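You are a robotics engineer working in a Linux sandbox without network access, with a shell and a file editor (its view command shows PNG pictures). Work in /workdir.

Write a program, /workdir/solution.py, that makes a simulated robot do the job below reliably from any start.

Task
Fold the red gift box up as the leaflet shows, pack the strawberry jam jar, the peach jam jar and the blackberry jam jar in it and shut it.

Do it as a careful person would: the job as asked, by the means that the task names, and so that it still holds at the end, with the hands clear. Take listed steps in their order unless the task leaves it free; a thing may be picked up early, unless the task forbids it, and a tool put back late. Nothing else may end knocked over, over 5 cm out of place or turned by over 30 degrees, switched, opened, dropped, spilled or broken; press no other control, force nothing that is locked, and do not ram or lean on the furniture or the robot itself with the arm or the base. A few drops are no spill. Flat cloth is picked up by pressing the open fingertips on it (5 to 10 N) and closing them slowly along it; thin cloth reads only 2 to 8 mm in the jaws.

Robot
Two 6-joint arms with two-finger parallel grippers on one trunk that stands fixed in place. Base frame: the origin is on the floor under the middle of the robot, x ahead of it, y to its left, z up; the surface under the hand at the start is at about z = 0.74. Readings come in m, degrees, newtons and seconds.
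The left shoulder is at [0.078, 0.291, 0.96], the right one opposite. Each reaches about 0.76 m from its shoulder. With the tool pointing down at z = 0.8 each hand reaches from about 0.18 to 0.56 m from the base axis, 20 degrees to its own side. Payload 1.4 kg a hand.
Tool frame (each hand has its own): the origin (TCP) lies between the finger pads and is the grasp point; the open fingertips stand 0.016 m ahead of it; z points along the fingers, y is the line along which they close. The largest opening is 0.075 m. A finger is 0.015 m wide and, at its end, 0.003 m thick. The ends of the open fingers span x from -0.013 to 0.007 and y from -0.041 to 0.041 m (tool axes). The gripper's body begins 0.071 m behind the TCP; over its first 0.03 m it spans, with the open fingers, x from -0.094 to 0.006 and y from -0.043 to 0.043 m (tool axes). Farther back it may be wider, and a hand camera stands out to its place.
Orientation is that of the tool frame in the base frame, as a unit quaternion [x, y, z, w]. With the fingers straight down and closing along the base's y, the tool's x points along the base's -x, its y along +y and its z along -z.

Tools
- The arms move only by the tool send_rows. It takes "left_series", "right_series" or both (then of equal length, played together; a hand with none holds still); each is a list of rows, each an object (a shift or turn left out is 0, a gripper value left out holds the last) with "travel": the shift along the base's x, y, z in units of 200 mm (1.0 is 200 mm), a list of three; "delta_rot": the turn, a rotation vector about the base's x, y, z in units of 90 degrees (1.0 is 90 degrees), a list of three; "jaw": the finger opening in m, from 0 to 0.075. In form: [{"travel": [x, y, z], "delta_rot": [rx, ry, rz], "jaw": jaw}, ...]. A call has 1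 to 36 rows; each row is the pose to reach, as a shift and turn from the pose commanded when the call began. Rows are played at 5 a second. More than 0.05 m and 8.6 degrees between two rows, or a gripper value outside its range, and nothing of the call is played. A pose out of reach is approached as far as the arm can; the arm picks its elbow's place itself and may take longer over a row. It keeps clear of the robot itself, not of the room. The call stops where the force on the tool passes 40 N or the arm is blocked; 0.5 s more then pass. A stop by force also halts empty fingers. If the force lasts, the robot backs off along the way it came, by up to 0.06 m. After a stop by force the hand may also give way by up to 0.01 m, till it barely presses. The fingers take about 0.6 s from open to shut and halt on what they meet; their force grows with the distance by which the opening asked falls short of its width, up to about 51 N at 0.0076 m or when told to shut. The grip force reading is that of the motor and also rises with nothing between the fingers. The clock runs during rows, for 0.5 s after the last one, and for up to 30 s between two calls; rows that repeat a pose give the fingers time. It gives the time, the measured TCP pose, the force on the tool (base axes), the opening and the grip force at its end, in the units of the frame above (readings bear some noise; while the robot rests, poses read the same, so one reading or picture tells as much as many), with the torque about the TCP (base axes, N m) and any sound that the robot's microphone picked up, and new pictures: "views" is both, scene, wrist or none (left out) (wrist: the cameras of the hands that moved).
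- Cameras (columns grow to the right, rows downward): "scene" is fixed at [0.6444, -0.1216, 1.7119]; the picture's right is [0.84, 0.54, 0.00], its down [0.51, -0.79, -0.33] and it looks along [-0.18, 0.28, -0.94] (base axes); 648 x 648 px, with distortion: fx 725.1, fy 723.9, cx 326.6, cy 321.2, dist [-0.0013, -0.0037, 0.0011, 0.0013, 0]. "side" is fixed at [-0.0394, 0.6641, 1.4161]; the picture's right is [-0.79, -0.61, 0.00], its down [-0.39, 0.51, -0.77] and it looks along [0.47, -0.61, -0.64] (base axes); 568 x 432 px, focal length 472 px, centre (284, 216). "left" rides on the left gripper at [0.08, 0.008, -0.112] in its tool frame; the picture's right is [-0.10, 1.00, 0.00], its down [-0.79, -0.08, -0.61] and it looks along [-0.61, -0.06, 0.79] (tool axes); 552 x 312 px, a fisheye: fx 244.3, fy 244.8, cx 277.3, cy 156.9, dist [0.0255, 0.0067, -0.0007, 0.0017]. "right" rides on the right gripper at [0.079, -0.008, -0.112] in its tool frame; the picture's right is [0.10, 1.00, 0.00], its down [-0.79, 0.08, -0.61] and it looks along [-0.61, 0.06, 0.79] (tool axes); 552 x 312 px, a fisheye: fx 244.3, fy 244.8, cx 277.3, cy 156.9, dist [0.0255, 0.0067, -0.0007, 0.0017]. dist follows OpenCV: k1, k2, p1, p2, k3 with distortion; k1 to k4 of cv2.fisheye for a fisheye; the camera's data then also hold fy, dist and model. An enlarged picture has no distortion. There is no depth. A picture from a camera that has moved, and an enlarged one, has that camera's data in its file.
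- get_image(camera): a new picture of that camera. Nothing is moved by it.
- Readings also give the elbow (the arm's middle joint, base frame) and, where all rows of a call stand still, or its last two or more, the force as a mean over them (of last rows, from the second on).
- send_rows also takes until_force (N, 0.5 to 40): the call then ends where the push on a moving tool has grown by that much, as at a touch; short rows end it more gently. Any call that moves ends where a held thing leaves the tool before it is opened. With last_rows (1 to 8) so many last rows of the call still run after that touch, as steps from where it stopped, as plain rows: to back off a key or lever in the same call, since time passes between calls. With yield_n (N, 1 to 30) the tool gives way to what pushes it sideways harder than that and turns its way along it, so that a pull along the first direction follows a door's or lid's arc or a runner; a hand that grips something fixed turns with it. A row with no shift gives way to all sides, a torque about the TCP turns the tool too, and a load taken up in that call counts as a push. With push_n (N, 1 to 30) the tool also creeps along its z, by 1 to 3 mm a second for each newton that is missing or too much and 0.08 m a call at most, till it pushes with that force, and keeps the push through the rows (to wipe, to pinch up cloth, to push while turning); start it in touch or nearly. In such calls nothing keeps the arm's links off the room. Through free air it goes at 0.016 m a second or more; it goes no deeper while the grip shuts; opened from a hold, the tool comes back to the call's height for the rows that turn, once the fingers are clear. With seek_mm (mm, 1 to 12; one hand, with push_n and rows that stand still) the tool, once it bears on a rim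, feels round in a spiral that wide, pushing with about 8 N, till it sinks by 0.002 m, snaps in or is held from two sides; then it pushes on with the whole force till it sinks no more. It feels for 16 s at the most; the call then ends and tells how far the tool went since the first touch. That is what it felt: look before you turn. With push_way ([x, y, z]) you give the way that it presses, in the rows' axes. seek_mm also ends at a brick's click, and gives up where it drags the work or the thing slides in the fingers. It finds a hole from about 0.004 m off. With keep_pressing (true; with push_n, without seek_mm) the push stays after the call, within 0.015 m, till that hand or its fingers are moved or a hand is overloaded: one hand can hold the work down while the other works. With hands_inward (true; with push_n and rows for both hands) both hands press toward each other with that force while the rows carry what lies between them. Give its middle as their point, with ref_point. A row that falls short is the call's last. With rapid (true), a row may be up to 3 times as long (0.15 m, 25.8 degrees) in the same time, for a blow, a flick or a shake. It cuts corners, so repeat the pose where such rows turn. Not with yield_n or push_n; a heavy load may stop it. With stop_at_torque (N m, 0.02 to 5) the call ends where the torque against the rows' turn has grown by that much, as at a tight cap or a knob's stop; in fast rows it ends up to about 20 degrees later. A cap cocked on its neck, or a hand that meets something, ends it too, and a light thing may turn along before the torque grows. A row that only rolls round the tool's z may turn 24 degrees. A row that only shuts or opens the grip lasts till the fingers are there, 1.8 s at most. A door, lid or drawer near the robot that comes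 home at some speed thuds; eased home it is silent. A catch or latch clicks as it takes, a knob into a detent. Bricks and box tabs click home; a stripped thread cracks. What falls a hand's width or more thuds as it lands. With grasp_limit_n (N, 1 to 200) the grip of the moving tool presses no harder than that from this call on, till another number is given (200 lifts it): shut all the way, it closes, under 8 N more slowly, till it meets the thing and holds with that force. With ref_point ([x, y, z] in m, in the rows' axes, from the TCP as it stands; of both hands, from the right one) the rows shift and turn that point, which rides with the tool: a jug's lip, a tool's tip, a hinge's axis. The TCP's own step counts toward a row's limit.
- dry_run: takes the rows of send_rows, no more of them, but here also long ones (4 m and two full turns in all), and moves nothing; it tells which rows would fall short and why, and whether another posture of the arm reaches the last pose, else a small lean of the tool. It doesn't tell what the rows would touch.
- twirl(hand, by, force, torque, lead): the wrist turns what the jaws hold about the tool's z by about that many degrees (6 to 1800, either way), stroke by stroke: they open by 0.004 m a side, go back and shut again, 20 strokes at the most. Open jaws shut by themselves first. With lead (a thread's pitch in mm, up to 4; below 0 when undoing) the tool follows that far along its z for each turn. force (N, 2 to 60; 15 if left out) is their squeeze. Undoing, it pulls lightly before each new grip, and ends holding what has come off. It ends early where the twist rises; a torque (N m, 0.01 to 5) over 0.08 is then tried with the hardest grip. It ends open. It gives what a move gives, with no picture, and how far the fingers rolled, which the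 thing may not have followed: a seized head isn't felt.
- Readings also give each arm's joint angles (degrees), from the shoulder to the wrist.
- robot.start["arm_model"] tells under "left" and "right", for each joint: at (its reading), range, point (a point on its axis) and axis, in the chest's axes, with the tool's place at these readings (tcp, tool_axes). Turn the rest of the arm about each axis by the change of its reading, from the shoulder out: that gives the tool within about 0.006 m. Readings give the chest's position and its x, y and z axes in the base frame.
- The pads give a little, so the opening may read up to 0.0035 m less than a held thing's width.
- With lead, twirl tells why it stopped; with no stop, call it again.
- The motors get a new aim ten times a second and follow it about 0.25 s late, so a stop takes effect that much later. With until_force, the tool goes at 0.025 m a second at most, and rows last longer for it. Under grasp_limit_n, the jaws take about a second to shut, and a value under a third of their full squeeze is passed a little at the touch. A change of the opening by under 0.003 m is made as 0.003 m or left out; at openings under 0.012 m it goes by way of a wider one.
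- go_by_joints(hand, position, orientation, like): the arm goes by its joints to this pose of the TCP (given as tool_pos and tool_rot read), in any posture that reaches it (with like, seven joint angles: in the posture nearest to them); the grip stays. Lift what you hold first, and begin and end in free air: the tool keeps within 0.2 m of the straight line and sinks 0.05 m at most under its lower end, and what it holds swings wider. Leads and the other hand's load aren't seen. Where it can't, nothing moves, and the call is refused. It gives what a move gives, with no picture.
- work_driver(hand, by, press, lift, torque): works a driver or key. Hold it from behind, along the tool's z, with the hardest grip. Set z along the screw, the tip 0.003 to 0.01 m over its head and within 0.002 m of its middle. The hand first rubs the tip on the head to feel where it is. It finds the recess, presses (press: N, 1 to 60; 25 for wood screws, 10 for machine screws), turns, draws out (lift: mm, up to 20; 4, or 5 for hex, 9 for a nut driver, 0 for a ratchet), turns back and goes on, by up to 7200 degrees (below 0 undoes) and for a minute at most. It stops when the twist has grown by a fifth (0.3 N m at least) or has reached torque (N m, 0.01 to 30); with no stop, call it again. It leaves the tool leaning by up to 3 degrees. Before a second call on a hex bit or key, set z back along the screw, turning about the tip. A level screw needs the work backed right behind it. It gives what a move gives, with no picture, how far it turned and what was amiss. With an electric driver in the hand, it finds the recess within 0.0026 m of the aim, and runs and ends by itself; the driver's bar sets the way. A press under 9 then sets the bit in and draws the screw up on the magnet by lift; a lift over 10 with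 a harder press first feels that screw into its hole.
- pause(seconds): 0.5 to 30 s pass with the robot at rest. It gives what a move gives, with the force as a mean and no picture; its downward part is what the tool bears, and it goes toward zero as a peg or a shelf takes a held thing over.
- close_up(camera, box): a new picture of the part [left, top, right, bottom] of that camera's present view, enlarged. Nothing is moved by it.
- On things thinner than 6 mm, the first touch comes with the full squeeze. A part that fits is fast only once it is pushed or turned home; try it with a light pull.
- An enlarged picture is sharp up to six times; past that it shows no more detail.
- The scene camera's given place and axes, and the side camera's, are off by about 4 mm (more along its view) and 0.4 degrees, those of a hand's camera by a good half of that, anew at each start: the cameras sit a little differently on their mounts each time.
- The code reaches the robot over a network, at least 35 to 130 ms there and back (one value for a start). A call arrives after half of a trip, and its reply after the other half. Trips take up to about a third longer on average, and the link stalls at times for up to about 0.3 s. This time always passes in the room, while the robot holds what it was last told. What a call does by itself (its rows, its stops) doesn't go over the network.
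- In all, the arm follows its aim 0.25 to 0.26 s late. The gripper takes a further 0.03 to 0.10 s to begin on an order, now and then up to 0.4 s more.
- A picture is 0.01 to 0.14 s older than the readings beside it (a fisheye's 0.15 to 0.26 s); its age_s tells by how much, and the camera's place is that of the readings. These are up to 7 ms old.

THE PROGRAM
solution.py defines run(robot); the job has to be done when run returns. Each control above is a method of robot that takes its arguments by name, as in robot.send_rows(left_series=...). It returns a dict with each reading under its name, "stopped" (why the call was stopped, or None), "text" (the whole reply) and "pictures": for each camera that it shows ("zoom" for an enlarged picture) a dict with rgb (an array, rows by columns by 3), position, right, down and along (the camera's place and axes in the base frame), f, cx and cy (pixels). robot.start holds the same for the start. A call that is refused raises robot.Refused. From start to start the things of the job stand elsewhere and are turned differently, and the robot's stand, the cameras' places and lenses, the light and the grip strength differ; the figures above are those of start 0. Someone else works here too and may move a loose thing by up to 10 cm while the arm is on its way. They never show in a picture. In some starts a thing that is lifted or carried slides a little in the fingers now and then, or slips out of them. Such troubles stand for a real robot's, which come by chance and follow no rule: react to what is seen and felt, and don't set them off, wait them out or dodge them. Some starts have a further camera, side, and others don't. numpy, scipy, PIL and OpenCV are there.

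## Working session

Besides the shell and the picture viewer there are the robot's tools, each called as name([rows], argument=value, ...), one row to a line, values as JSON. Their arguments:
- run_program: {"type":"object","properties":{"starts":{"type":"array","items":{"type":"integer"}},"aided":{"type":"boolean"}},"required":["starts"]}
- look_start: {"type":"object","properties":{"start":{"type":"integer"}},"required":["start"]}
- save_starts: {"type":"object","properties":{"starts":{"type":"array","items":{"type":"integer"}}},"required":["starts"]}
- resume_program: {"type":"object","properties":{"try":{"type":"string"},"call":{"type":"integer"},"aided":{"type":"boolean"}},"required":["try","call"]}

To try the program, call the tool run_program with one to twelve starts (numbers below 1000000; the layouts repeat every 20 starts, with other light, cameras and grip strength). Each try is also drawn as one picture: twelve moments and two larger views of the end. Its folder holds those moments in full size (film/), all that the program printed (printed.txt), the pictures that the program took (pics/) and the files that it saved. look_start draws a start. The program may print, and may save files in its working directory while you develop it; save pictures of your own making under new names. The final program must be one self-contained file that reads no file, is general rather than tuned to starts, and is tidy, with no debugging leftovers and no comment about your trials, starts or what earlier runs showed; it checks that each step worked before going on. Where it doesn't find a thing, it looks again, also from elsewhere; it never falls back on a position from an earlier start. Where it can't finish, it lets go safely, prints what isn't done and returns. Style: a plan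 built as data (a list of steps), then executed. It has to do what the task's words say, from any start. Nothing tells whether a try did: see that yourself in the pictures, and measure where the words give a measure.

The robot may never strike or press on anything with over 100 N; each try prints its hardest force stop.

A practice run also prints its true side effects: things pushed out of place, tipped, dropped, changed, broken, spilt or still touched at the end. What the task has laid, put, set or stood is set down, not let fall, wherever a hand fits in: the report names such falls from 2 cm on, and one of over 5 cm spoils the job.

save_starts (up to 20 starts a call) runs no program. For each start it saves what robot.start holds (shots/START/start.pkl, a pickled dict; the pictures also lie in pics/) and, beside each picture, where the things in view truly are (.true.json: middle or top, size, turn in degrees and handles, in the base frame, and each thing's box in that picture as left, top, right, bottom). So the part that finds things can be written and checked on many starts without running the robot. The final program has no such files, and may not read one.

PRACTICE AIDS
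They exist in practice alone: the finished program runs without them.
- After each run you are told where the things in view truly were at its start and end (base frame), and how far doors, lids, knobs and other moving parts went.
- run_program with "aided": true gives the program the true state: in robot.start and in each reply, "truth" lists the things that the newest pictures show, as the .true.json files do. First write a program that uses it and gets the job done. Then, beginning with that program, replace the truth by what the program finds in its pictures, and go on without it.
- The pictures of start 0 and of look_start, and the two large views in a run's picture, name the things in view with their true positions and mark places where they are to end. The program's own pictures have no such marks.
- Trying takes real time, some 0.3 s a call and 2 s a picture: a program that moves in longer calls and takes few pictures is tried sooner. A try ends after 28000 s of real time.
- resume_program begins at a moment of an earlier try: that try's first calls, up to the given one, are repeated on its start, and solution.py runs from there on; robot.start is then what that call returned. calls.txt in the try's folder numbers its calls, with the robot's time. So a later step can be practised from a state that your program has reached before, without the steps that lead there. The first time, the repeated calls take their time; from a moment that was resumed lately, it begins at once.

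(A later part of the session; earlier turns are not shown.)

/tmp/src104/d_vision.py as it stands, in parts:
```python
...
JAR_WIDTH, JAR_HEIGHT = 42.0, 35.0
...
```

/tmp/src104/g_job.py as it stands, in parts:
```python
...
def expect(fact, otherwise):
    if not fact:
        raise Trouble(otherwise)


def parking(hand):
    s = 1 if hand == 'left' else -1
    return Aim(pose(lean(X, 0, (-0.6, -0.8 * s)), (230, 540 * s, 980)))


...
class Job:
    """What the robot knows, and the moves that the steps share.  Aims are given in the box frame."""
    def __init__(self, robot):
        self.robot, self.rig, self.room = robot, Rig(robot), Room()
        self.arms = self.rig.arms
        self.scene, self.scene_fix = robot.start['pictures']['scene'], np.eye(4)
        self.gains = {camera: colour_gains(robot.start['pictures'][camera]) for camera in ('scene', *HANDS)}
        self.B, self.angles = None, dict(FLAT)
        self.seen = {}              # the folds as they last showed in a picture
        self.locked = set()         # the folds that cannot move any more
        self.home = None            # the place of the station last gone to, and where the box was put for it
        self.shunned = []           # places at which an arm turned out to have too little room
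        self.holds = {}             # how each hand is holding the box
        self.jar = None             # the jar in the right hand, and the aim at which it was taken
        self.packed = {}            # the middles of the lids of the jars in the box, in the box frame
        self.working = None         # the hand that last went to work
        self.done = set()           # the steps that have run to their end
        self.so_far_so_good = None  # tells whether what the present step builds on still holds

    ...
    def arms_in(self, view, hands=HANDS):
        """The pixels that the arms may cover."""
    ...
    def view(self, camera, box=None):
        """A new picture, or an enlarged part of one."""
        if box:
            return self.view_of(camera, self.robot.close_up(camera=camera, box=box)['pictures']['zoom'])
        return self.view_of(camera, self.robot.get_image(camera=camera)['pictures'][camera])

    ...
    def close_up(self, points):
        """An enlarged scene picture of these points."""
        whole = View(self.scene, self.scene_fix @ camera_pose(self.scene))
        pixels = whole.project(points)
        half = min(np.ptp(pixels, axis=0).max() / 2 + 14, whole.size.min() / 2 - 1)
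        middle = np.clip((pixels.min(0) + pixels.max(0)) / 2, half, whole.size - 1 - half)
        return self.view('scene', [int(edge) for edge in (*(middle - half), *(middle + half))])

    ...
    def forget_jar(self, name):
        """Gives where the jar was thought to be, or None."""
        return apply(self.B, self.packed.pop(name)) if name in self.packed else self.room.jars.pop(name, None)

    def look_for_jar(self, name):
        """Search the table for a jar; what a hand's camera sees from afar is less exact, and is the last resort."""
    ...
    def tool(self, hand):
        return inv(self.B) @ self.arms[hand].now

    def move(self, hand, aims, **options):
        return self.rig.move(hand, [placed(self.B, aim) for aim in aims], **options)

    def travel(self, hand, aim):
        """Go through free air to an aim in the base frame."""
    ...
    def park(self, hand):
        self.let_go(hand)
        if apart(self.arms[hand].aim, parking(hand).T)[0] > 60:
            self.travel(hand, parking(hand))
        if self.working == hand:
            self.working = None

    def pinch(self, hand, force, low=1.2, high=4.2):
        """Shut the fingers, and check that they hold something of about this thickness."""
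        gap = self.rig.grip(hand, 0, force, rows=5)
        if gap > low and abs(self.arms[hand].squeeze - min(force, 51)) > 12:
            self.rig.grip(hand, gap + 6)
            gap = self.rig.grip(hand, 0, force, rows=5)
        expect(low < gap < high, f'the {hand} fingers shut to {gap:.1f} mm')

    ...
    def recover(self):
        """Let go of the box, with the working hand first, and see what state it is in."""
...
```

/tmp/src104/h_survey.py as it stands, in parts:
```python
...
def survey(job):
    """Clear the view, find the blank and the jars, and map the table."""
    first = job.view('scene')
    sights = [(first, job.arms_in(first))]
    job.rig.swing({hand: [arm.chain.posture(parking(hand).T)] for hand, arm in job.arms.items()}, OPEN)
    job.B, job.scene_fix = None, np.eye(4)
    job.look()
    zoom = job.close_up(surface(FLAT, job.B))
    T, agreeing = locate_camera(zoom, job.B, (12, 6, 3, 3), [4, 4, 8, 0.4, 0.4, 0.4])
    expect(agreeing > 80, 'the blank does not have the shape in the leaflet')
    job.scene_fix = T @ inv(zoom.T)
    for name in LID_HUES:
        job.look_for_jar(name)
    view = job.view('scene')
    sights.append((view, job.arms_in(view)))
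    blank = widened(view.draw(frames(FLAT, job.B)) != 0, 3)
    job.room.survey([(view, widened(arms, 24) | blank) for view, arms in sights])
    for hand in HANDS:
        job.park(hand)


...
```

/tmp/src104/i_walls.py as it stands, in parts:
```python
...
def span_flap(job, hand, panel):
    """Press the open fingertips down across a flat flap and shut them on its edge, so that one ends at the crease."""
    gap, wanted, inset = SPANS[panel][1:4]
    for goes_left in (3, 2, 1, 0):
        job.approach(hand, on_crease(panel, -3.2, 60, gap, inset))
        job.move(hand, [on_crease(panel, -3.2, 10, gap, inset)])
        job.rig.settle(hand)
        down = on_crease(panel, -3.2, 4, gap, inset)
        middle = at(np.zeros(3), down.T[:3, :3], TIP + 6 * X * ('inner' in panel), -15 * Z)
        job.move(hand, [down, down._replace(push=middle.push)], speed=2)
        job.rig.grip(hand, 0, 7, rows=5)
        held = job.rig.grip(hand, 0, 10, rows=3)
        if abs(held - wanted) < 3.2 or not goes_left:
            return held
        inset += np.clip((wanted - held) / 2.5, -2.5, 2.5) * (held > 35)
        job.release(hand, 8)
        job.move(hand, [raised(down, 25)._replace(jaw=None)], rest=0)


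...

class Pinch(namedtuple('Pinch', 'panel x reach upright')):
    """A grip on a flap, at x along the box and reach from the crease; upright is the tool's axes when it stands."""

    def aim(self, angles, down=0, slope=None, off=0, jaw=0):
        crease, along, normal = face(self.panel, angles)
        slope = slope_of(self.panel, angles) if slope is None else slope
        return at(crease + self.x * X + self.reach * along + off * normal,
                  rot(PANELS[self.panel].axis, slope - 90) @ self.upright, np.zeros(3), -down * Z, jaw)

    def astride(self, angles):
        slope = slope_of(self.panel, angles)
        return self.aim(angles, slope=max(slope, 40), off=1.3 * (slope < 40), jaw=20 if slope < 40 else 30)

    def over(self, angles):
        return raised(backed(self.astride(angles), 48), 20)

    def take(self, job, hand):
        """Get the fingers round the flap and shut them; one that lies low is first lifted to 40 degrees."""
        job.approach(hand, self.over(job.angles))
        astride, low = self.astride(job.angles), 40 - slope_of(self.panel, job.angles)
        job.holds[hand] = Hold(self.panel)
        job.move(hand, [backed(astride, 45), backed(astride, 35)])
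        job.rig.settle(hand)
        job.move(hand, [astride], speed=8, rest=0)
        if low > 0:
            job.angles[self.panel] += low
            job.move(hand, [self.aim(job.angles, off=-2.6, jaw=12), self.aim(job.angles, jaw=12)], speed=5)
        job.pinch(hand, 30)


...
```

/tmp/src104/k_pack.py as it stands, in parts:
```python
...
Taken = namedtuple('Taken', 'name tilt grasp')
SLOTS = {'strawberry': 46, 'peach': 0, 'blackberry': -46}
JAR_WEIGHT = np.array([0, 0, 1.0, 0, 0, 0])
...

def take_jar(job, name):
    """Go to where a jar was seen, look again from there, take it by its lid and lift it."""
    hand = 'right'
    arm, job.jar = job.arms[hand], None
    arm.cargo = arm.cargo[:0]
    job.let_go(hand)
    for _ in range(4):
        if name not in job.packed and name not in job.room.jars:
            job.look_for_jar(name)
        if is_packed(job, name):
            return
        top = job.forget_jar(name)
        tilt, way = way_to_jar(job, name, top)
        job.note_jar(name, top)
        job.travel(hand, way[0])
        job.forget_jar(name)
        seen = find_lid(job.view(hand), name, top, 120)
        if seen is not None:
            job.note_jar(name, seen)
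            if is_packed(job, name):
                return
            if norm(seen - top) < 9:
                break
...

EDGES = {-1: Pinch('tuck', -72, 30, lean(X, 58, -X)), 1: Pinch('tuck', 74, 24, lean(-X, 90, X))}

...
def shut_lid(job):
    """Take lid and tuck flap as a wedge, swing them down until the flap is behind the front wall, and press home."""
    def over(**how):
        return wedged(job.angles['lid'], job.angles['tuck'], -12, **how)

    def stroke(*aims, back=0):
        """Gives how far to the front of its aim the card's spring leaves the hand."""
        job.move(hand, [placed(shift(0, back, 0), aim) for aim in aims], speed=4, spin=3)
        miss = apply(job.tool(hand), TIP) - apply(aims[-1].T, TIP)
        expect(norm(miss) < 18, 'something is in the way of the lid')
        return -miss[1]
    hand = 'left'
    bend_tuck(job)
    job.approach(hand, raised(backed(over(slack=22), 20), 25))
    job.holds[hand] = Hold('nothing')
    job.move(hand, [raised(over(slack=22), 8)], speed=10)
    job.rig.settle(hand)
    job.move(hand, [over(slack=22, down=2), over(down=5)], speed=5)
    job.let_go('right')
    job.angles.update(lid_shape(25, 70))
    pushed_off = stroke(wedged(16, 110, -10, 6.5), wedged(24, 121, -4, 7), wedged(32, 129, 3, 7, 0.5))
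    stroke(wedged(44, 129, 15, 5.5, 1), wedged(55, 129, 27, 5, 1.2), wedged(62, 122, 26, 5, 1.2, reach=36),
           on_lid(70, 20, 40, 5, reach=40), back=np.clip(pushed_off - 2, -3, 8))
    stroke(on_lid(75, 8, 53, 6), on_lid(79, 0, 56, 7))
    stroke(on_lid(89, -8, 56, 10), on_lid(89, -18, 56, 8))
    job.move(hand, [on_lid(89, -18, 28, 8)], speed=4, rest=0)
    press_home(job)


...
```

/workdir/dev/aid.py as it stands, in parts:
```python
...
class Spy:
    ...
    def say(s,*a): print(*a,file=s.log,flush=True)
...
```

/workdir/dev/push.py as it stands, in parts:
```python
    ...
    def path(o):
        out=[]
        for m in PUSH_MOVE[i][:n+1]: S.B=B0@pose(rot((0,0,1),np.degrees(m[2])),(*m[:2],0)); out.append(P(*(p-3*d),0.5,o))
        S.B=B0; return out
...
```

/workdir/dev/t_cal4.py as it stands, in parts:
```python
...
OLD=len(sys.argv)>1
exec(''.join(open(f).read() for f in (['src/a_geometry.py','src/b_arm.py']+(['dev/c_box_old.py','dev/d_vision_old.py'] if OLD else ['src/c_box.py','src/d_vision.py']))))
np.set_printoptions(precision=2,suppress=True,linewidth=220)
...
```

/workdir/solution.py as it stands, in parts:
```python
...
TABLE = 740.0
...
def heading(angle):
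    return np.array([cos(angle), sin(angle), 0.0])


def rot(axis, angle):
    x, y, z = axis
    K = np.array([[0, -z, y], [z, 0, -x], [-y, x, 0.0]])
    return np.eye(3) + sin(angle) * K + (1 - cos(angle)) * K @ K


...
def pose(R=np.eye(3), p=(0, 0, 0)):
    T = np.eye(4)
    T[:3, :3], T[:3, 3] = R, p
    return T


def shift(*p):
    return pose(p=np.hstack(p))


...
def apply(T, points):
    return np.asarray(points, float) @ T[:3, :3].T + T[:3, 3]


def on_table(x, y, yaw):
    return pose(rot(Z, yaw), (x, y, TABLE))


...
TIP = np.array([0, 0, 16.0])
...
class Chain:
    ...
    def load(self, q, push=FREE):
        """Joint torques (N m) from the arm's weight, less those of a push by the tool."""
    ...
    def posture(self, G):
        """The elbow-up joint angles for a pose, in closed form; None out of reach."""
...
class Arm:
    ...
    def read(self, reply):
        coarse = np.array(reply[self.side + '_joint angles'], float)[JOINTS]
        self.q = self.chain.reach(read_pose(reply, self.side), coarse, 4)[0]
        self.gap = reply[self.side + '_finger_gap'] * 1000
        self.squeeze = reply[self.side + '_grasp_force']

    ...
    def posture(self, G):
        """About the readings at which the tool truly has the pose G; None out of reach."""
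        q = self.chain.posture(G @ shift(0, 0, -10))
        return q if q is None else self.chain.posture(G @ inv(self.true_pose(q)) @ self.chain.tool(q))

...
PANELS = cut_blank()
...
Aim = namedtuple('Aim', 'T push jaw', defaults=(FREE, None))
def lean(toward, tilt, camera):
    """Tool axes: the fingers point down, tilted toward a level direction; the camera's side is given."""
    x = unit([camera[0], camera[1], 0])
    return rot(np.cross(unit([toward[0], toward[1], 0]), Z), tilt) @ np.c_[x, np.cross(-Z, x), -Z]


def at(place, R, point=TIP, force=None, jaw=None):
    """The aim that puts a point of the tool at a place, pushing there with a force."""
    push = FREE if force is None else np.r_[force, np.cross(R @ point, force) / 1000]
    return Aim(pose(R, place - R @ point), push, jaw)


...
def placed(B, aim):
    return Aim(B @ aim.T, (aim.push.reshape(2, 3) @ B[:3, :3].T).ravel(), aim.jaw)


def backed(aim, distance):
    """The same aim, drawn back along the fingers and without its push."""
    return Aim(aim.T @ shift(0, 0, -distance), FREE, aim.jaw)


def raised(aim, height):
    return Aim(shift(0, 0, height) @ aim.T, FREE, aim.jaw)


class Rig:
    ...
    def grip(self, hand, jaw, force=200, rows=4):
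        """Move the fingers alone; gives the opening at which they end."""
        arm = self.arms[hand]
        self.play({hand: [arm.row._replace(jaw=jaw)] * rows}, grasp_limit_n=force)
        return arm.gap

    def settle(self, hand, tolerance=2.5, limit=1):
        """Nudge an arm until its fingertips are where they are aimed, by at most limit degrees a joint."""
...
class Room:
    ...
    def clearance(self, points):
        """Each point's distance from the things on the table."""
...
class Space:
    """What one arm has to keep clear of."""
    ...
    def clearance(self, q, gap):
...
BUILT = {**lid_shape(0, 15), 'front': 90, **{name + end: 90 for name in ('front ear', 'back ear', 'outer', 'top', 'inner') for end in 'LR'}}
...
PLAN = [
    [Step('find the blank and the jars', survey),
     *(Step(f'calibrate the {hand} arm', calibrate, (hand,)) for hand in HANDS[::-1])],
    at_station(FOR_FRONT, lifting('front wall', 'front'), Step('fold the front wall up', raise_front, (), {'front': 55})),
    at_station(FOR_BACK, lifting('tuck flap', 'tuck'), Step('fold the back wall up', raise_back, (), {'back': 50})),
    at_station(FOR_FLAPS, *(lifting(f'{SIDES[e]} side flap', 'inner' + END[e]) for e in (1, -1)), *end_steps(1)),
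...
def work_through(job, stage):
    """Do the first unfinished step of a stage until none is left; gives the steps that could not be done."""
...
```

```bash
cd /workdir; python - <<'E'
from PIL import Image, ImageDraw
R='/workdir/runs/104_start324/pics/'
o=Image.new('RGB',(1656,1250))
def put(n,xy,box=None,size=None):
    im=Image.open(R+n+'.png').convert('RGB')
    if box: im=im.crop(box)
    if size: im=im.resize(size,Image.LANCZOS)
    im=im.point(lambda v:int(255*(v/255)**0.7))
    ImageDraw.Draw(im).text((4,4),n,fill='yellow'); o.paste(im,xy)
put('575_left',(0,0),(120,0,420,200),(828,552))
put('579_right',(828,0),(250,20,550,220),(828,552))
put('574_zoom',(0,552),None,(690,690))
put('560_left',(700,552),None,(478,270)); put('564_left',(1178,552),None,(478,270))
put('649_right',(700,830),(100,0,452,200),(700,400))
o.save('/tmp/v324.png')
E
sed -n 1,200p src/c_box.py | grep -n "wing\|tuck\|lid\|inner\|'top\|outer\|front" | cut -c1-220; grep -h "wing.*=" runs/098_start2*/log.txt | grep -o "wing[LR]=[0-9]*" | tail -0; for d in runs/09[358]_start*; do sed -n '/## 7 fold the right/,/## 8/p' $d/log.txt | grep -o "wing[LR]=[0-9]*" | awk -F= '{a[$1]=$2} END{printf "%s/%s ", a["wingL"],a["wingR"]}'; done
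```

```text
18:        'front': ('base', (0, -46.6), -X,
21:        'lid': ('back', (0, 104.4), X, across([(80, 104.4), (80, 194.6)])),
22:        'tuck': ('lid', (0, 194.6), X,
25:    wing = [(79.4, 107.2), (87, 108.6), (95.5, 112.2), (103.5, 117.8), (112, 125.5), (120, 134.5),
29:                ('front ear', 'front', 87.4, [(x, -y) for x, y in ear]),
31:                ('wing', 'lid', 79.4, wing),
32:                ('outer', 'base', 90.7, along([(90.7, 46.8), (96, 47.8), (149.2, 47.8)])),
33:                ('top', 'outer' + end, 149.2, along([(149.2, 43.7), (155.7, 43.7)])),
34:                ('inner', 'top' + end, 155.7, along([(155.7, 43.7), (211, 40.7), (211, 10), (214, 8.2)]))):
53:    """The rims of the panels, and of the label outside the lid, in short pieces.
59:        for outline in [panel.outline] + [LABEL] * (name == 'lid'):
96:    """A panel's crease, its direction away from the crease and its inner normal, in the box frame."""
91/94 91/90 / 90/91 90/93 90/93 90/94 91/93 90/94 90/90 90/94 93/92 91/93 90/94 94/94 92/94 89/92 94/89 90/94 93/92 90/95 91/91 92/92 90/90 90/94 90/91 / 90/92 89/92 90/90 90/90 91/93 90/94 90/93 90/94 / 
```

View /tmp/v324.png

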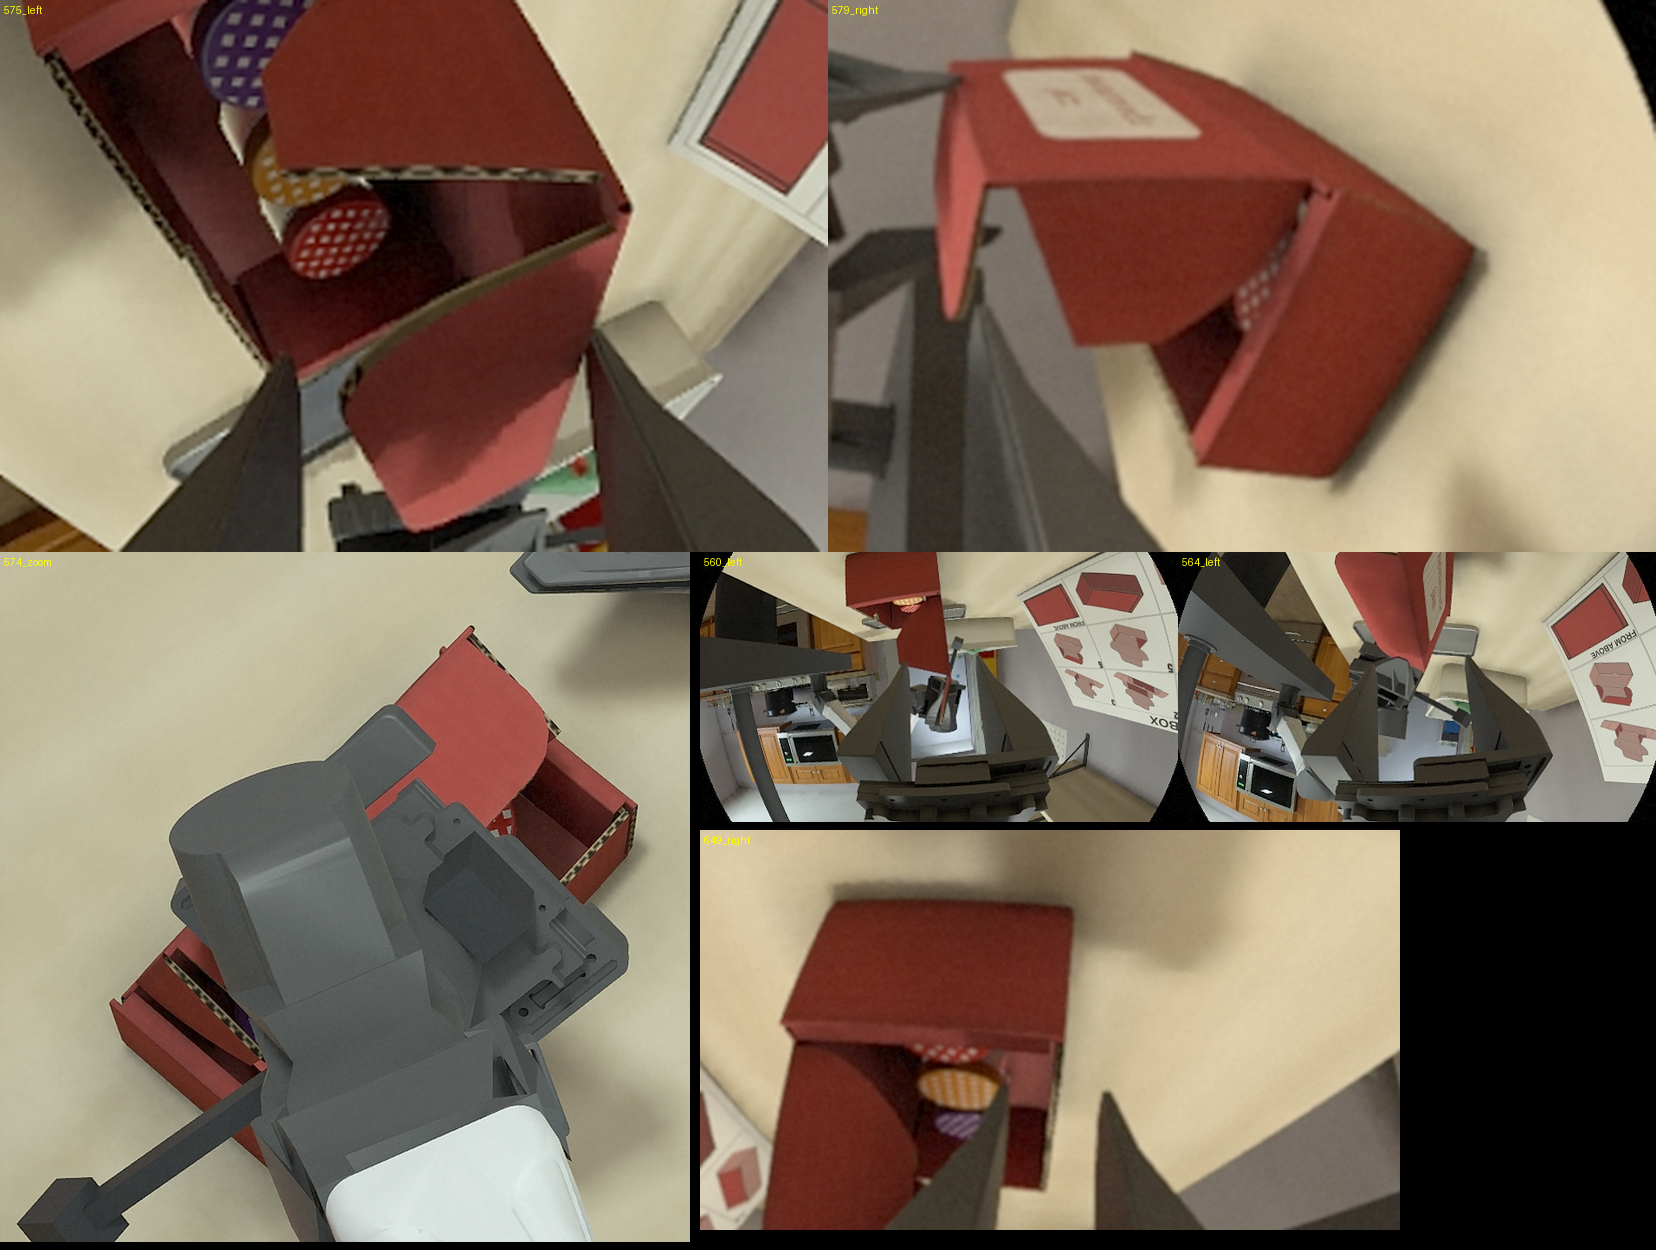

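```bash
cd /workdir; python - <<'E'
def rep(f,a,b):
    s=open(f).read(); assert s.count(a)==1,(f,a,s.count(a)); open(f,'w').write(s.replace(a,b))
# ---- lid
rep('src/i_walls.py',"""class Pinch(namedtuple('Pinch', 'panel x reach upright')):
    \"\"\"A grip on a flap, at x along the box and reach from the crease; upright is the tool's axes when it stands.\"\"\"
""","""class Pinch(namedtuple('Pinch', 'panel x reach upright steepest', defaults=(360,))):
    \"\"\"A grip on a flap, at x along the box and reach from the crease.

    upright is the tool's axes when the flap stands; they turn with it as far as the slope steepest.
    \"\"\"
""")
rep('src/i_walls.py',"rot(PANELS[self.panel].axis, slope - 90) @ self.upright, np.zeros(3), -down * Z, jaw)",
"rot(PANELS[self.panel].axis, min(slope, self.steepest) - 90) @ self.upright, np.zeros(3), -down * Z, jaw)")
rep('src/k_pack.py',"Pinch('tuck', 74, 24, lean(-X, 90, X))}","Pinch('tuck', 74, 24, lean(-X, 90, X), 198)}")
rep('src/k_pack.py','''        """Gives how far to the front of its aim the card's spring leaves the hand."""
        job.move(hand, [placed(shift(0, back, 0), aim) for aim in aims], speed=4, spin=3)
        miss = apply(job.tool(hand), TIP) - apply(aims[-1].T, TIP)
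        expect(norm(miss) < 18, 'something is in the way of the lid')
        return -miss[1]
''','''        """Gives how far to the front of its aim the card's spring leaves the hand.  A stiff lid is drawn on."""
        for drawn in (0, 5, 10, 15):
            job.move(hand, [placed(shift(0, back - drawn, 0), aim) for aim in aims], speed=4, spin=3)
            miss, aims = apply(job.tool(hand), TIP) - apply(aims[-1].T, TIP), aims[-1:]
            if miss[1] < 12:
                break
        expect(norm(miss) < 18, 'something is in the way of the lid')
        return -miss[1] - drawn
''')
rep('src/k_pack.py',"back=np.clip(pushed_off - 2, -3, 8))","back=np.interp(pushed_off, [-22, -6, -1, 10], [-11, -3, -3, 8]))")
# ---- a jar on its side
rep('src/g_job.py',"""        self.packed = {} ""","""        self.stands = {}            # where each jar's lid was before the work began
        self.packed = {} """)
rep('src/h_survey.py',"""        job.look_for_jar(name)
""","""        job.look_for_jar(name)
    job.stands = dict(job.room.jars)
""")
rep('src/k_pack.py','''def take_jar(job, name):''','''def grip_jar(job, J):
    """Shut the right hand on the jar at J, and count it as part of the hand."""
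    arm = job.arms['right']
    job.rig.settle('right')
    job.pinch('right', 30, 36, 45)
    arm.cargo = apply(inv(arm.now) @ J, [JAR_WIDTH / 2 * heading(angle) + end * JAR_HEIGHT / 2 * Z
                                         for angle in range(0, 360, 30) for end in (-1, 1)])


def beside_jar(tilt, side):
    """The way to a grip across a jar's middle, in the jar's frame; tilt counts from the jar's axis."""
    aim = at(5 * Z, lean(X, tilt, side * X), np.array([-4, 0, 6.0]))
    return [backed(aim, 50), aim]


def room_at_jar(job, way, J):
    arm, space = job.arms['right'], Space(job, 'right')
    aims = [raised(placed(J, aim), 12) for aim in way]
    ease = job.ease('right', aims)
    return min(ease, 10, *(space.clearance(arm.posture(aim.T), 58) - 4 for aim in aims if ease > 0))


def move_jar(job, way, start, goal):
    """Take the jar at start with this way's grip, and leave it at goal."""
    hand, arm = 'right', job.arms['right']
    (before, taken), (after, left) = ([placed(J, aim) for aim in way] for J in (start, goal))
    job.travel(hand, raised(before, 15)._replace(jaw=60))
    job.rig.move(hand, [before, taken], speed=10)
    grip_jar(job, start)
    job.rig.move(hand, [raised(taken, 45)], speed=12, rest=0)
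    job.travel(hand, raised(left, 45))
    job.rig.move(hand, [Aim(aim.T, JAR_WEIGHT) for aim in (raised(left, 10), left)], speed=6)
    arm.cargo = arm.cargo[:0]
    job.rig.grip(hand, 56)
    job.rig.move(hand, [raised(after, 15)], speed=10, rest=0)


def stand_up(job, name):
    """Stand a jar that lies on its side where it stood at first; if it cannot be taken so, turn it as it lies."""
    def frames_at(height, tip):
        return [jar_frame(job.stands[name] + (height - JAR_HEIGHT) * Z, azimuth, tip) for azimuth in range(0, 360, 20)]

    def room(way, J):
        return room_at_jar(job, way, J)
    start = job.look_for_lying_jar(name)
    ways, goals = [beside_jar(38, 1), beside_jar(52, -1)], frames_at(JAR_HEIGHT / 2, 0)
    if max(room(way, start) for way in ways) < 2:
        goals = [J for J in frames_at(JAR_WIDTH / 2, 90) if max(room(way, J) for way in ways) > 5]
        ways = [beside_jar(tilt, side) for tilt in (70, 90, 110) for side in (-1, 1)]
    ways = [way for way in ways if room(way, start) >= 2]
    way, goal = max(product(ways, goals), key=lambda choice: room(*choice), default=(None, None))
    expect(way and room(way, goal) >= 0, f'the {name} jam jar lies where it cannot be taken')
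    move_jar(job, way, start, goal)


def find_jar(job, name):
    """Find a jar that is not where it was; one that has fallen over is stood up."""
    for _ in range(3):
        with suppress(Trouble):
            return job.look_for_jar(name)
        stand_up(job, name)
    job.look_for_jar(name)


def take_jar(job, name):''')
rep('src/k_pack.py',"""            job.look_for_jar(name)
        if is_packed""","""            find_jar(job, name)
        if is_packed""")
rep('src/k_pack.py',"""    job.rig.settle(hand)
    job.forget_jar(name)
    job.pinch(hand, 30, 36, 45)
    job.jar = Taken(name, tilt, way[-1]._replace(jaw=None))
    arm.cargo = apply(inv(arm.now), [seen + JAR_WIDTH / 2 * heading(angle) - depth * Z
                                     for angle in range(0, 360, 30) for depth in (0, JAR_HEIGHT)])
""","""    job.forget_jar(name)
    grip_jar(job, shift(seen - JAR_HEIGHT / 2 * Z))
    job.jar = Taken(name, tilt, way[-1]._replace(jaw=None))
""")
s=open('src/d_vision.py').read().rstrip('\n')
s+='''


def jar_frame(middle, azimuth, tip):
    """The frame of a jar whose lid is tipped by tip degrees toward azimuth."""
    return pose(rot(Z, azimuth) @ rot(Y, tip), middle)


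'''
open('src/d_vision.py','w').write(s)
E
cat > dev/x7.py <<'E'
TRUE={}
def look_for_lying_jar(job,name):
    job.park('right'); spy=job.robot
    whole=job.view('scene'); J=TRUE[name].copy(); J[:3,3]=spy.raw[name][0]
    zoom=job.close_up(J[:3,3]+[[70,70,0],[-70,-70,0],[70,-70,0],[-70,70,0]])
    spy.k+=1
    pickle.dump(dict(name=name,J=J,raw=spy.raw[name],views=[(v.picture,v.T) for v in (whole,zoom)],arms=job.arms_in(whole),B=job.B,room=job.room.__dict__),open(f'lying{spy.k}.pkl','wb'))
    spy.say('LYING',name,J[:3,3].round(),np.degrees(np.arctan2(J[1,2],J[0,2])).round(),spy.raw[name][1:])
    return J
Job.look_for_lying_jar=look_for_lying_jar
_see=Spy.see
def see(s,r):
    _see(s,r); s.__dict__.setdefault('raw',{})
    for t in r.get('truth',[]):
        if 'jam' in t['name'] and s.D is not None: s.raw[t['name'].split()[0]]=(apply(s.D,np.array(t['centre'])*1e3),t['tilt'],t['yaw'])
Spy.see=see
_move_jar=move_jar
def move_jar(job,way,start,goal):
    job.robot.say('MOVE',np.round(way[1].T[:3,2],2),np.round(way[1].T[:3,0],2),'to',goal[:3,2].round(2)); _move_jar(job,way,start,goal); TRUE[NAME[0]]=goal
NAME=[0]
def run(robot):
    spy=Spy(robot); job=Job(spy); rng=np.random.default_rng(int(abs(robot.start['right_tool_pos'][0]*1e4)))
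    work_through(job,PLAN[0][:2]); job.so_far_so_good=lambda:True
    for name in rng.permutation(list(SLOTS))[:2]:
      try:
        NAME[0]=name; top=job.forget_jar(name); spy.say('## lay',name)
        ways=[beside_jar(38,1),beside_jar(52,-1)]
        c=[(w,jar_frame(top-17.5*Z,a,0)) for w in ways for a in range(0,360,20)]
        way,start=max(c,key=lambda c:room_at_jar(job,*c)+rng.uniform(0,1))
        off=np.r_[rng.uniform(-10,10,2),0] if rng.uniform()<.5 else np.array([0,-75,-3])
        goal=max((jar_frame(top+off-14*Z,a,90) for a in range(0,360,10)),key=lambda J:min(4,room_at_jar(job,way,J))+rng.uniform(0,1))
        spy.say('rooms',room_at_jar(job,way,start),room_at_jar(job,way,goal))
        move_jar(job,way,start,goal)
        if rng.uniform()<.5:
            start=job.look_for_lying_jar(name)
            c=[(beside_jar(t,s),jar_frame(start[:3,3],a,90)) for t in (80,100) for s in (-1,1) for a in range(0,360,30)]
            way,goal=max(c,key=lambda c:min(3,room_at_jar(job,c[0],start),room_at_jar(job,*c))+rng.uniform(0,1))
            move_jar(job,way,start,goal)
        for _ in range(2):
            spy.say('## stand up'); stand_up(job,name)
            if TRUE[name][2,2]>.9: break
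        job.park('right'); job.look_for_jar(name); spy.say('RESULT',name,spy.raw[name][1],(spy.raw[name][0]+17.5*Z-top).round())
      except Trouble as t: spy.say('TROUBLE',t); print(t); job.recover()
E
sh dev/mk.sh x7; cat > /tmp/t7.py <<'E'
import sys,pickle,glob,time; sys.path.insert(0,'/workdir')
import os; os.chdir('/tmp')
from solution import *
st=pickle.load(open('/workdir/shots/10/start.pkl','rb'))
class R: start=st
job=Job(R()); job.B=on_table(385,100,-90); job.angles=dict(BUILT)
job.arms['left'].q=job.arms['left'].chain.posture(parking('left').T)
for spot in ((300,-200),(450,-100),(580,-110),(600,-200)):
  for way,l in ((beside_jar(38,1),'38 +'),(beside_jar(52,-1),'52 -'),(beside_jar(38,-1),'38 -'),(beside_jar(52,1),'52 +'),(beside_jar(90,1),'90 +'),(beside_jar(90,-1),'90 -')):
    print(spot,l,'lie',' '.join('%3.0f'%room_at_jar(job,way,jar_frame(np.r_[spot,TABLE+23],a,90)) for a in range(0,360,30)),'| stand',' '.join('%3.0f'%room_at_jar(job,way,jar_frame(np.r_[spot,TABLE+20],a,0)) for a in range(0,360,30)))
E
time python /tmp/t7.py
```

```text
(300, -200) 38 + lie -53 -59 -47 -31  -9 -13 -13 -45   9   8 -22 -40 | stand -24 -50  -1  10  10  10   1  -1  -1  10  -1 -13
(300, -200) 52 - lie   1  -2  -5  10  -3 -13 -23 -49  -2  10  10  10 | stand -13 -40   9   9 -21 -40 -53 -59 -46 -31  -8 -13
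(300, -200) 38 - lie -20 -24 -13 -10 -10 -13 -22 -80 -10  -5  -5  -4 | stand -13 -25  10  10  -6 -30 -49 -58 -40 -19   9 -13
(300, -200) 52 + lie -49 -58 -40 -20   8 -13 -13 -30  10  10  -7 -31 | stand -24 -83  -7  -3  -3  -3 -18 -22 -11  -5  -8 -13
(300, -200) 90 + lie -36 -53 -19  10  10  10  10  10  10  10  10  -3 | stand -77 -90 -64  -2 -27 -99 -99 -99 -99 -42 -14 -13
(300, -200) 90 - lie  10  10  10  10  10  -1 -35 -53 -18  10  10  10 | stand -87 -88 -66 -61 -62 -62 -99 -99 -99 -61 -61 -59
(450, -100) 38 + lie -99 -99 -99 -99 -41  -1  10  10  10  10  -5 -99 | stand -30 -59 -23  10  10 -99 -99 -99 -99 -99 -26  -3
(450, -100) 52 - lie -99 -99 -99 -99 -23  -4 -29 -59 -22  10  10 -99 | stand  10  10  10  10  -5 -99 -99 -99 -99 -99 -42  -1
(450, -100) 38 - lie -99 -99 -99 -99 -17  -5 -33 -60 -26  -6  -9 -99 | stand  10  10  10  10   8 -99 -99 -99 -99 -99  -4  -1
(450, -100) 52 + lie -99 -99 -99 -99  -9  -4  10  10  10  10   7 -99 | stand -33 -60 -27  -4  -7 -99 -99 -99 -99 -99 -15  -4
(450, -100) 90 + lie -33 -59 -26   5  10  10  10  10  -1  -5  -2  -1 | stand -61 -62 -62 -62 -99 -99 -99 -99 -99 -99 -99 -58
(450, -100) 90 - lie  10  10  -4  -5  -3   0 -32 -59 -26   6  10  10 | stand -33 -47 -29 -61 -99 -99 -99 -99 -99 -99 -99  -3
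(580, -110) 38 + lie -99 -99 -99 -99 -99  -4  10  10  10  10 -99 -99 | stand -40 -52 -18  10 -99 -99 -99 -99 -99 -99 -99  -5
(580, -110) 52 - lie -99 -99 -99 -99 -99  -4 -40 -52 -17  10 -99 -99 | stand  10  10  10  10 -99 -99 -99 -99 -99 -99 -99  -3
(580, -110) 38 - lie -99 -99 -99 -99 -99  -8 -43 -53 -22  -6 -99 -99 | stand  10  10  10   4 -99 -99 -99 -99 -99 -99 -99  -3
(580, -110) 52 + lie -99 -99 -99 -99 -99  -3  10  10  10   5 -99 -99 | stand -44 -54 -22  -4 -99 -99 -99 -99 -99 -99 -99  -8
(580, -110) 90 + lie -41 -51 -99 -99 -99 -99 -99 -99 -99 -99 -99 -99 | stand -62 -62 -62 -99 -99 -99 -99 -99 -99 -99 -99 -61
(580, -110) 90 - lie -99 -99 -99 -99 -99 -99 -40 -51 -19 -99 -99 -99 | stand -12 -16 -71 -99 -99 -99 -99 -99 -99 -99 -99 -71
(600, -200) 38 + lie -99 -99 -99 -99  10  10  10  10  10 -99 -99 -99 | stand -51 -41  -6 -99 -99 -99 -99 -99 -99 -99  10 -17
(600, -200) 52 - lie -99 -99 -99 -99  10 -16 -51 -41  -5 -99 -99 -99 | stand  10  10  10 -99 -99 -99 -99 -99 -99 -99  10  10
(600, -200) 38 - lie -99 -99 -99 -99  -5 -21 -52 -44  -9 -99 -99 -99 | stand  10  10  10 -99 -99 -99 -99 -99 -99 -99   7  10
(600, -200) 52 + lie -99 -99 -99 -99   7  10  10  10  10 -99 -99 -99 | stand -53 -45  -9 -99 -99 -99 -99 -99 -99 -99  -3 -21
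(600, -200) 90 + lie -51 -41 -99 -99 -99 -99 -99 -99 -99 -99 -99 -99 | stand -62 -62 -62 -99 -99 -99 -99 -99 -99 -99 -99 -61
(600, -200) 90 - lie -99 -99 -99 -99 -99 -18 -51 -41  -9 -99 -99 -99 | stand -16 -13 -71 -99 -99 -99 -99 -99 -99 -99 -99 -71
real	0m3.232s
user	0m3.263s
sys	0m0.078s
```

```bash
cd /workdir; ls src dev; wc -l src/*.py; diff -u /tmp/src104/k_pack.py src/k_pack.py | head -400
```

```text
dev:
aid.py
aid_old.py
an
arm.py
box.py
c1.py
c_box_old.py
cal10.pkl
conv.py
d_vision_old.py
dist.py
dry.py
dry.sh
dry2.py
dry3.py
e1.py
e10.py
e11.py
e12.py
e13.py
e14.py
e15.py
e16.py
e17.py
e18.py
e19.py
e2.py
e20.py
e21.py
e22.py
e23.py
e24.py
e25.py
e26.py
e27.py
e28.py
e29.py
e3.py
e30.py
e31.py
e32.py
e33.py
e4.py
e5.py
e6.py
e7.py
e8.py
e9.py
ease.py
ed.py
ends.py
from.sh
head.py
lib.py
lidstat.py
lidstat2.py
log.sh
looks.py
mk.sh
mock.py
mock2.py
mont.py
old2
ortho.png
pre.py
prim.py
push.py
st.py
state
t_cal.py
t_cal2.py
t_cal3.py
t_cal4.py
t_find.py
t_fing.py
t_fing2.py
t_fing3.py
t_hue.py
t_hue2.py
t_hue3.py
t_hue4.py
t_hue5.py
t_lid.py
t_look.py
t_looks.py
t_places.py
t_push.py
t_room.py
t_room2.py
t_share.py
wedge2d.py
x1.py
x2.py
x3.py
x4.py
x5.py
x6.py
x7.py

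src:
a_geometry.py
b_arm.py
c_box.py
d_vision.py
e_rig.py
f_room.py
g_job.py
h_survey.py
i_walls.py
j_sides.py
k_pack.py
y_plan.py
   115 src/a_geometry.py
   225 src/b_arm.py
   100 src/c_box.py
   283 src/d_vision.py
   156 src/e_rig.py
   111 src/f_room.py
   294 src/g_job.py
   175 src/h_survey.py
   238 src/i_walls.py
   217 src/j_sides.py
   338 src/k_pack.py
   146 src/y_plan.py
  2398 total
--- /tmp/src104/k_pack.py	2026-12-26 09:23:51.222891297 +0000
+++ src/k_pack.py	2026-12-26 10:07:10.328589071 +0000
@@ -48,6 +48,70 @@
     return choice[1], way(*choice)
 
 
+def grip_jar(job, J):
+    """Shut the right hand on the jar at J, and count it as part of the hand."""
+    arm = job.arms['right']
+    job.rig.settle('right')
+    job.pinch('right', 30, 36, 45)
+    arm.cargo = apply(inv(arm.now) @ J, [JAR_WIDTH / 2 * heading(angle) + end * JAR_HEIGHT / 2 * Z
+                                         for angle in range(0, 360, 30) for end in (-1, 1)])
+
+
+def beside_jar(tilt, side):
+    """The way to a grip across a jar's middle, in the jar's frame; tilt counts from the jar's axis."""
+    aim = at(5 * Z, lean(X, tilt, side * X), np.array([-4, 0, 6.0]))
+    return [backed(aim, 50), aim]
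+
+
+def room_at_jar(job, way, J):
+    arm, space = job.arms['right'], Space(job, 'right')
+    aims = [raised(placed(J, aim), 12) for aim in way]
+    ease = job.ease('right', aims)
+    return min(ease, 10, *(space.clearance(arm.posture(aim.T), 58) - 4 for aim in aims if ease > 0))
+
+
+def move_jar(job, way, start, goal):
+    """Take the jar at start with this way's grip, and leave it at goal."""
+    hand, arm = 'right', job.arms['right']
+    (before, taken), (after, left) = ([placed(J, aim) for aim in way] for J in (start, goal))
+    job.travel(hand, raised(before, 15)._replace(jaw=60))
+    job.rig.move(hand, [before, taken], speed=10)
+    grip_jar(job, start)
+    job.rig.move(hand, [raised(taken, 45)], speed=12, rest=0)
+    job.travel(hand, raised(left, 45))
+    job.rig.move(hand, [Aim(aim.T, JAR_WEIGHT) for aim in (raised(left, 10), left)], speed=6)
+    arm.cargo = arm.cargo[:0]
+    job.rig.grip(hand, 56)
+    job.rig.move(hand, [raised(after, 15)], speed=10, rest=0)
+
+
+def stand_up(job, name):
+    """Stand a jar that lies on its side where it stood at first; if it cannot be taken so, turn it as it lies."""
+    def frames_at(height, tip):
+        return [jar_frame(job.stands[name] + (height - JAR_HEIGHT) * Z, azimuth, tip) for azimuth in range(0, 360, 20)]
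+
+    def room(way, J):
+        return room_at_jar(job, way, J)
+    start = job.look_for_lying_jar(name)
+    ways, goals = [beside_jar(38, 1), beside_jar(52, -1)], frames_at(JAR_HEIGHT / 2, 0)
+    if max(room(way, start) for way in ways) < 2:
+        goals = [J for J in frames_at(JAR_WIDTH / 2, 90) if max(room(way, J) for way in ways) > 5]
+        ways = [beside_jar(tilt, side) for tilt in (70, 90, 110) for side in (-1, 1)]
+    ways = [way for way in ways if room(way, start) >= 2]
+    way, goal = max(product(ways, goals), key=lambda choice: room(*choice), default=(None, None))
+    expect(way and room(way, goal) >= 0, f'the {name} jam jar lies where it cannot be taken')
+    move_jar(job, way, start, goal)
+
+
+def find_jar(job, name):
+    """Find a jar that is not where it was; one that has fallen over is stood up."""
+    for _ in range(3):
+        with suppress(Trouble):
+            return job.look_for_jar(name)
+        stand_up(job, name)
+    job.look_for_jar(name)
+
+
 def take_jar(job, name):
     """Go to where a jar was seen, look again from there, take it by its lid and lift it."""
     hand = 'right'
@@ -56,7 +120,7 @@
     job.let_go(hand)
     for _ in range(4):
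         if name not in job.packed and name not in job.room.jars:
-            job.look_for_jar(name)
+            find_jar(job, name)
         if is_packed(job, name):
             return
         top = job.forget_jar(name)
@@ -75,12 +139,9 @@
         raise Trouble(f'the {name} jam jar does not stay put')
     way = [placed(shift(0.7 * (seen - top)), aim) for aim in way]
     job.rig.move(hand, way[1:], speed=12)
-    job.rig.settle(hand)
     job.forget_jar(name)
-    job.pinch(hand, 30, 36, 45)
+    grip_jar(job, shift(seen - JAR_HEIGHT / 2 * Z))
     job.jar = Taken(name, tilt, way[-1]._replace(jaw=None))
-    arm.cargo = apply(inv(arm.now), [seen + JAR_WIDTH / 2 * heading(angle) - depth * Z
-                                     for angle in range(0, 360, 30) for depth in (0, JAR_HEIGHT)])
     job.rig.move(hand, [Aim(aim.T, JAR_WEIGHT) for aim in way[-2::-1]], speed=15, rest=0)
 
 
@@ -133,7 +194,7 @@
 
 # ---------------------------------------------------------------- the lid
 
-EDGES = {-1: Pinch('tuck', -72, 30, lean(X, 58, -X)), 1: Pinch('tuck', 74, 24, lean(-X, 90, X))}
+EDGES = {-1: Pinch('tuck', -72, 30, lean(X, 58, -X)), 1: Pinch('tuck', 74, 24, lean(-X, 90, X), 198)}
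 
 
 def lid_shape(lid, tuck):
@@ -215,11 +276,14 @@
         return wedged(job.angles['lid'], job.angles['tuck'], -12, **how)
 
     def stroke(*aims, back=0):
-        """Gives how far to the front of its aim the card's spring leaves the hand."""
-        job.move(hand, [placed(shift(0, back, 0), aim) for aim in aims], speed=4, spin=3)
-        miss = apply(job.tool(hand), TIP) - apply(aims[-1].T, TIP)
+        """Gives how far to the front of its aim the card's spring leaves the hand.  A stiff lid is drawn on."""
+        for drawn in (0, 5, 10, 15):
+            job.move(hand, [placed(shift(0, back - drawn, 0), aim) for aim in aims], speed=4, spin=3)
+            miss, aims = apply(job.tool(hand), TIP) - apply(aims[-1].T, TIP), aims[-1:]
+            if miss[1] < 12:
+                break
         expect(norm(miss) < 18, 'something is in the way of the lid')
-        return -miss[1]
+        return -miss[1] - drawn
     hand = 'left'
     bend_tuck(job)
     job.approach(hand, raised(backed(over(slack=22), 20), 25))
@@ -231,7 +295,7 @@
     job.angles.update(lid_shape(25, 70))
     pushed_off = stroke(wedged(16, 110, -10, 6.5), wedged(24, 121, -4, 7), wedged(32, 129, 3, 7, 0.5))
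     stroke(wedged(44, 129, 15, 5.5, 1), wedged(55, 129, 27, 5, 1.2), wedged(62, 122, 26, 5, 1.2, reach=36),
-           on_lid(70, 20, 40, 5, reach=40), back=np.clip(pushed_off - 2, -3, 8))
+           on_lid(70, 20, 40, 5, reach=40), back=np.interp(pushed_off, [-22, -6, -1, 10], [-11, -3, -3, 8]))
     stroke(on_lid(75, 8, 53, 6), on_lid(79, 0, 56, 7))
     stroke(on_lid(89, -8, 56, 10), on_lid(89, -18, 56, 8))
     job.move(hand, [on_lid(89, -18, 28, 8)], speed=4, rest=0)
```

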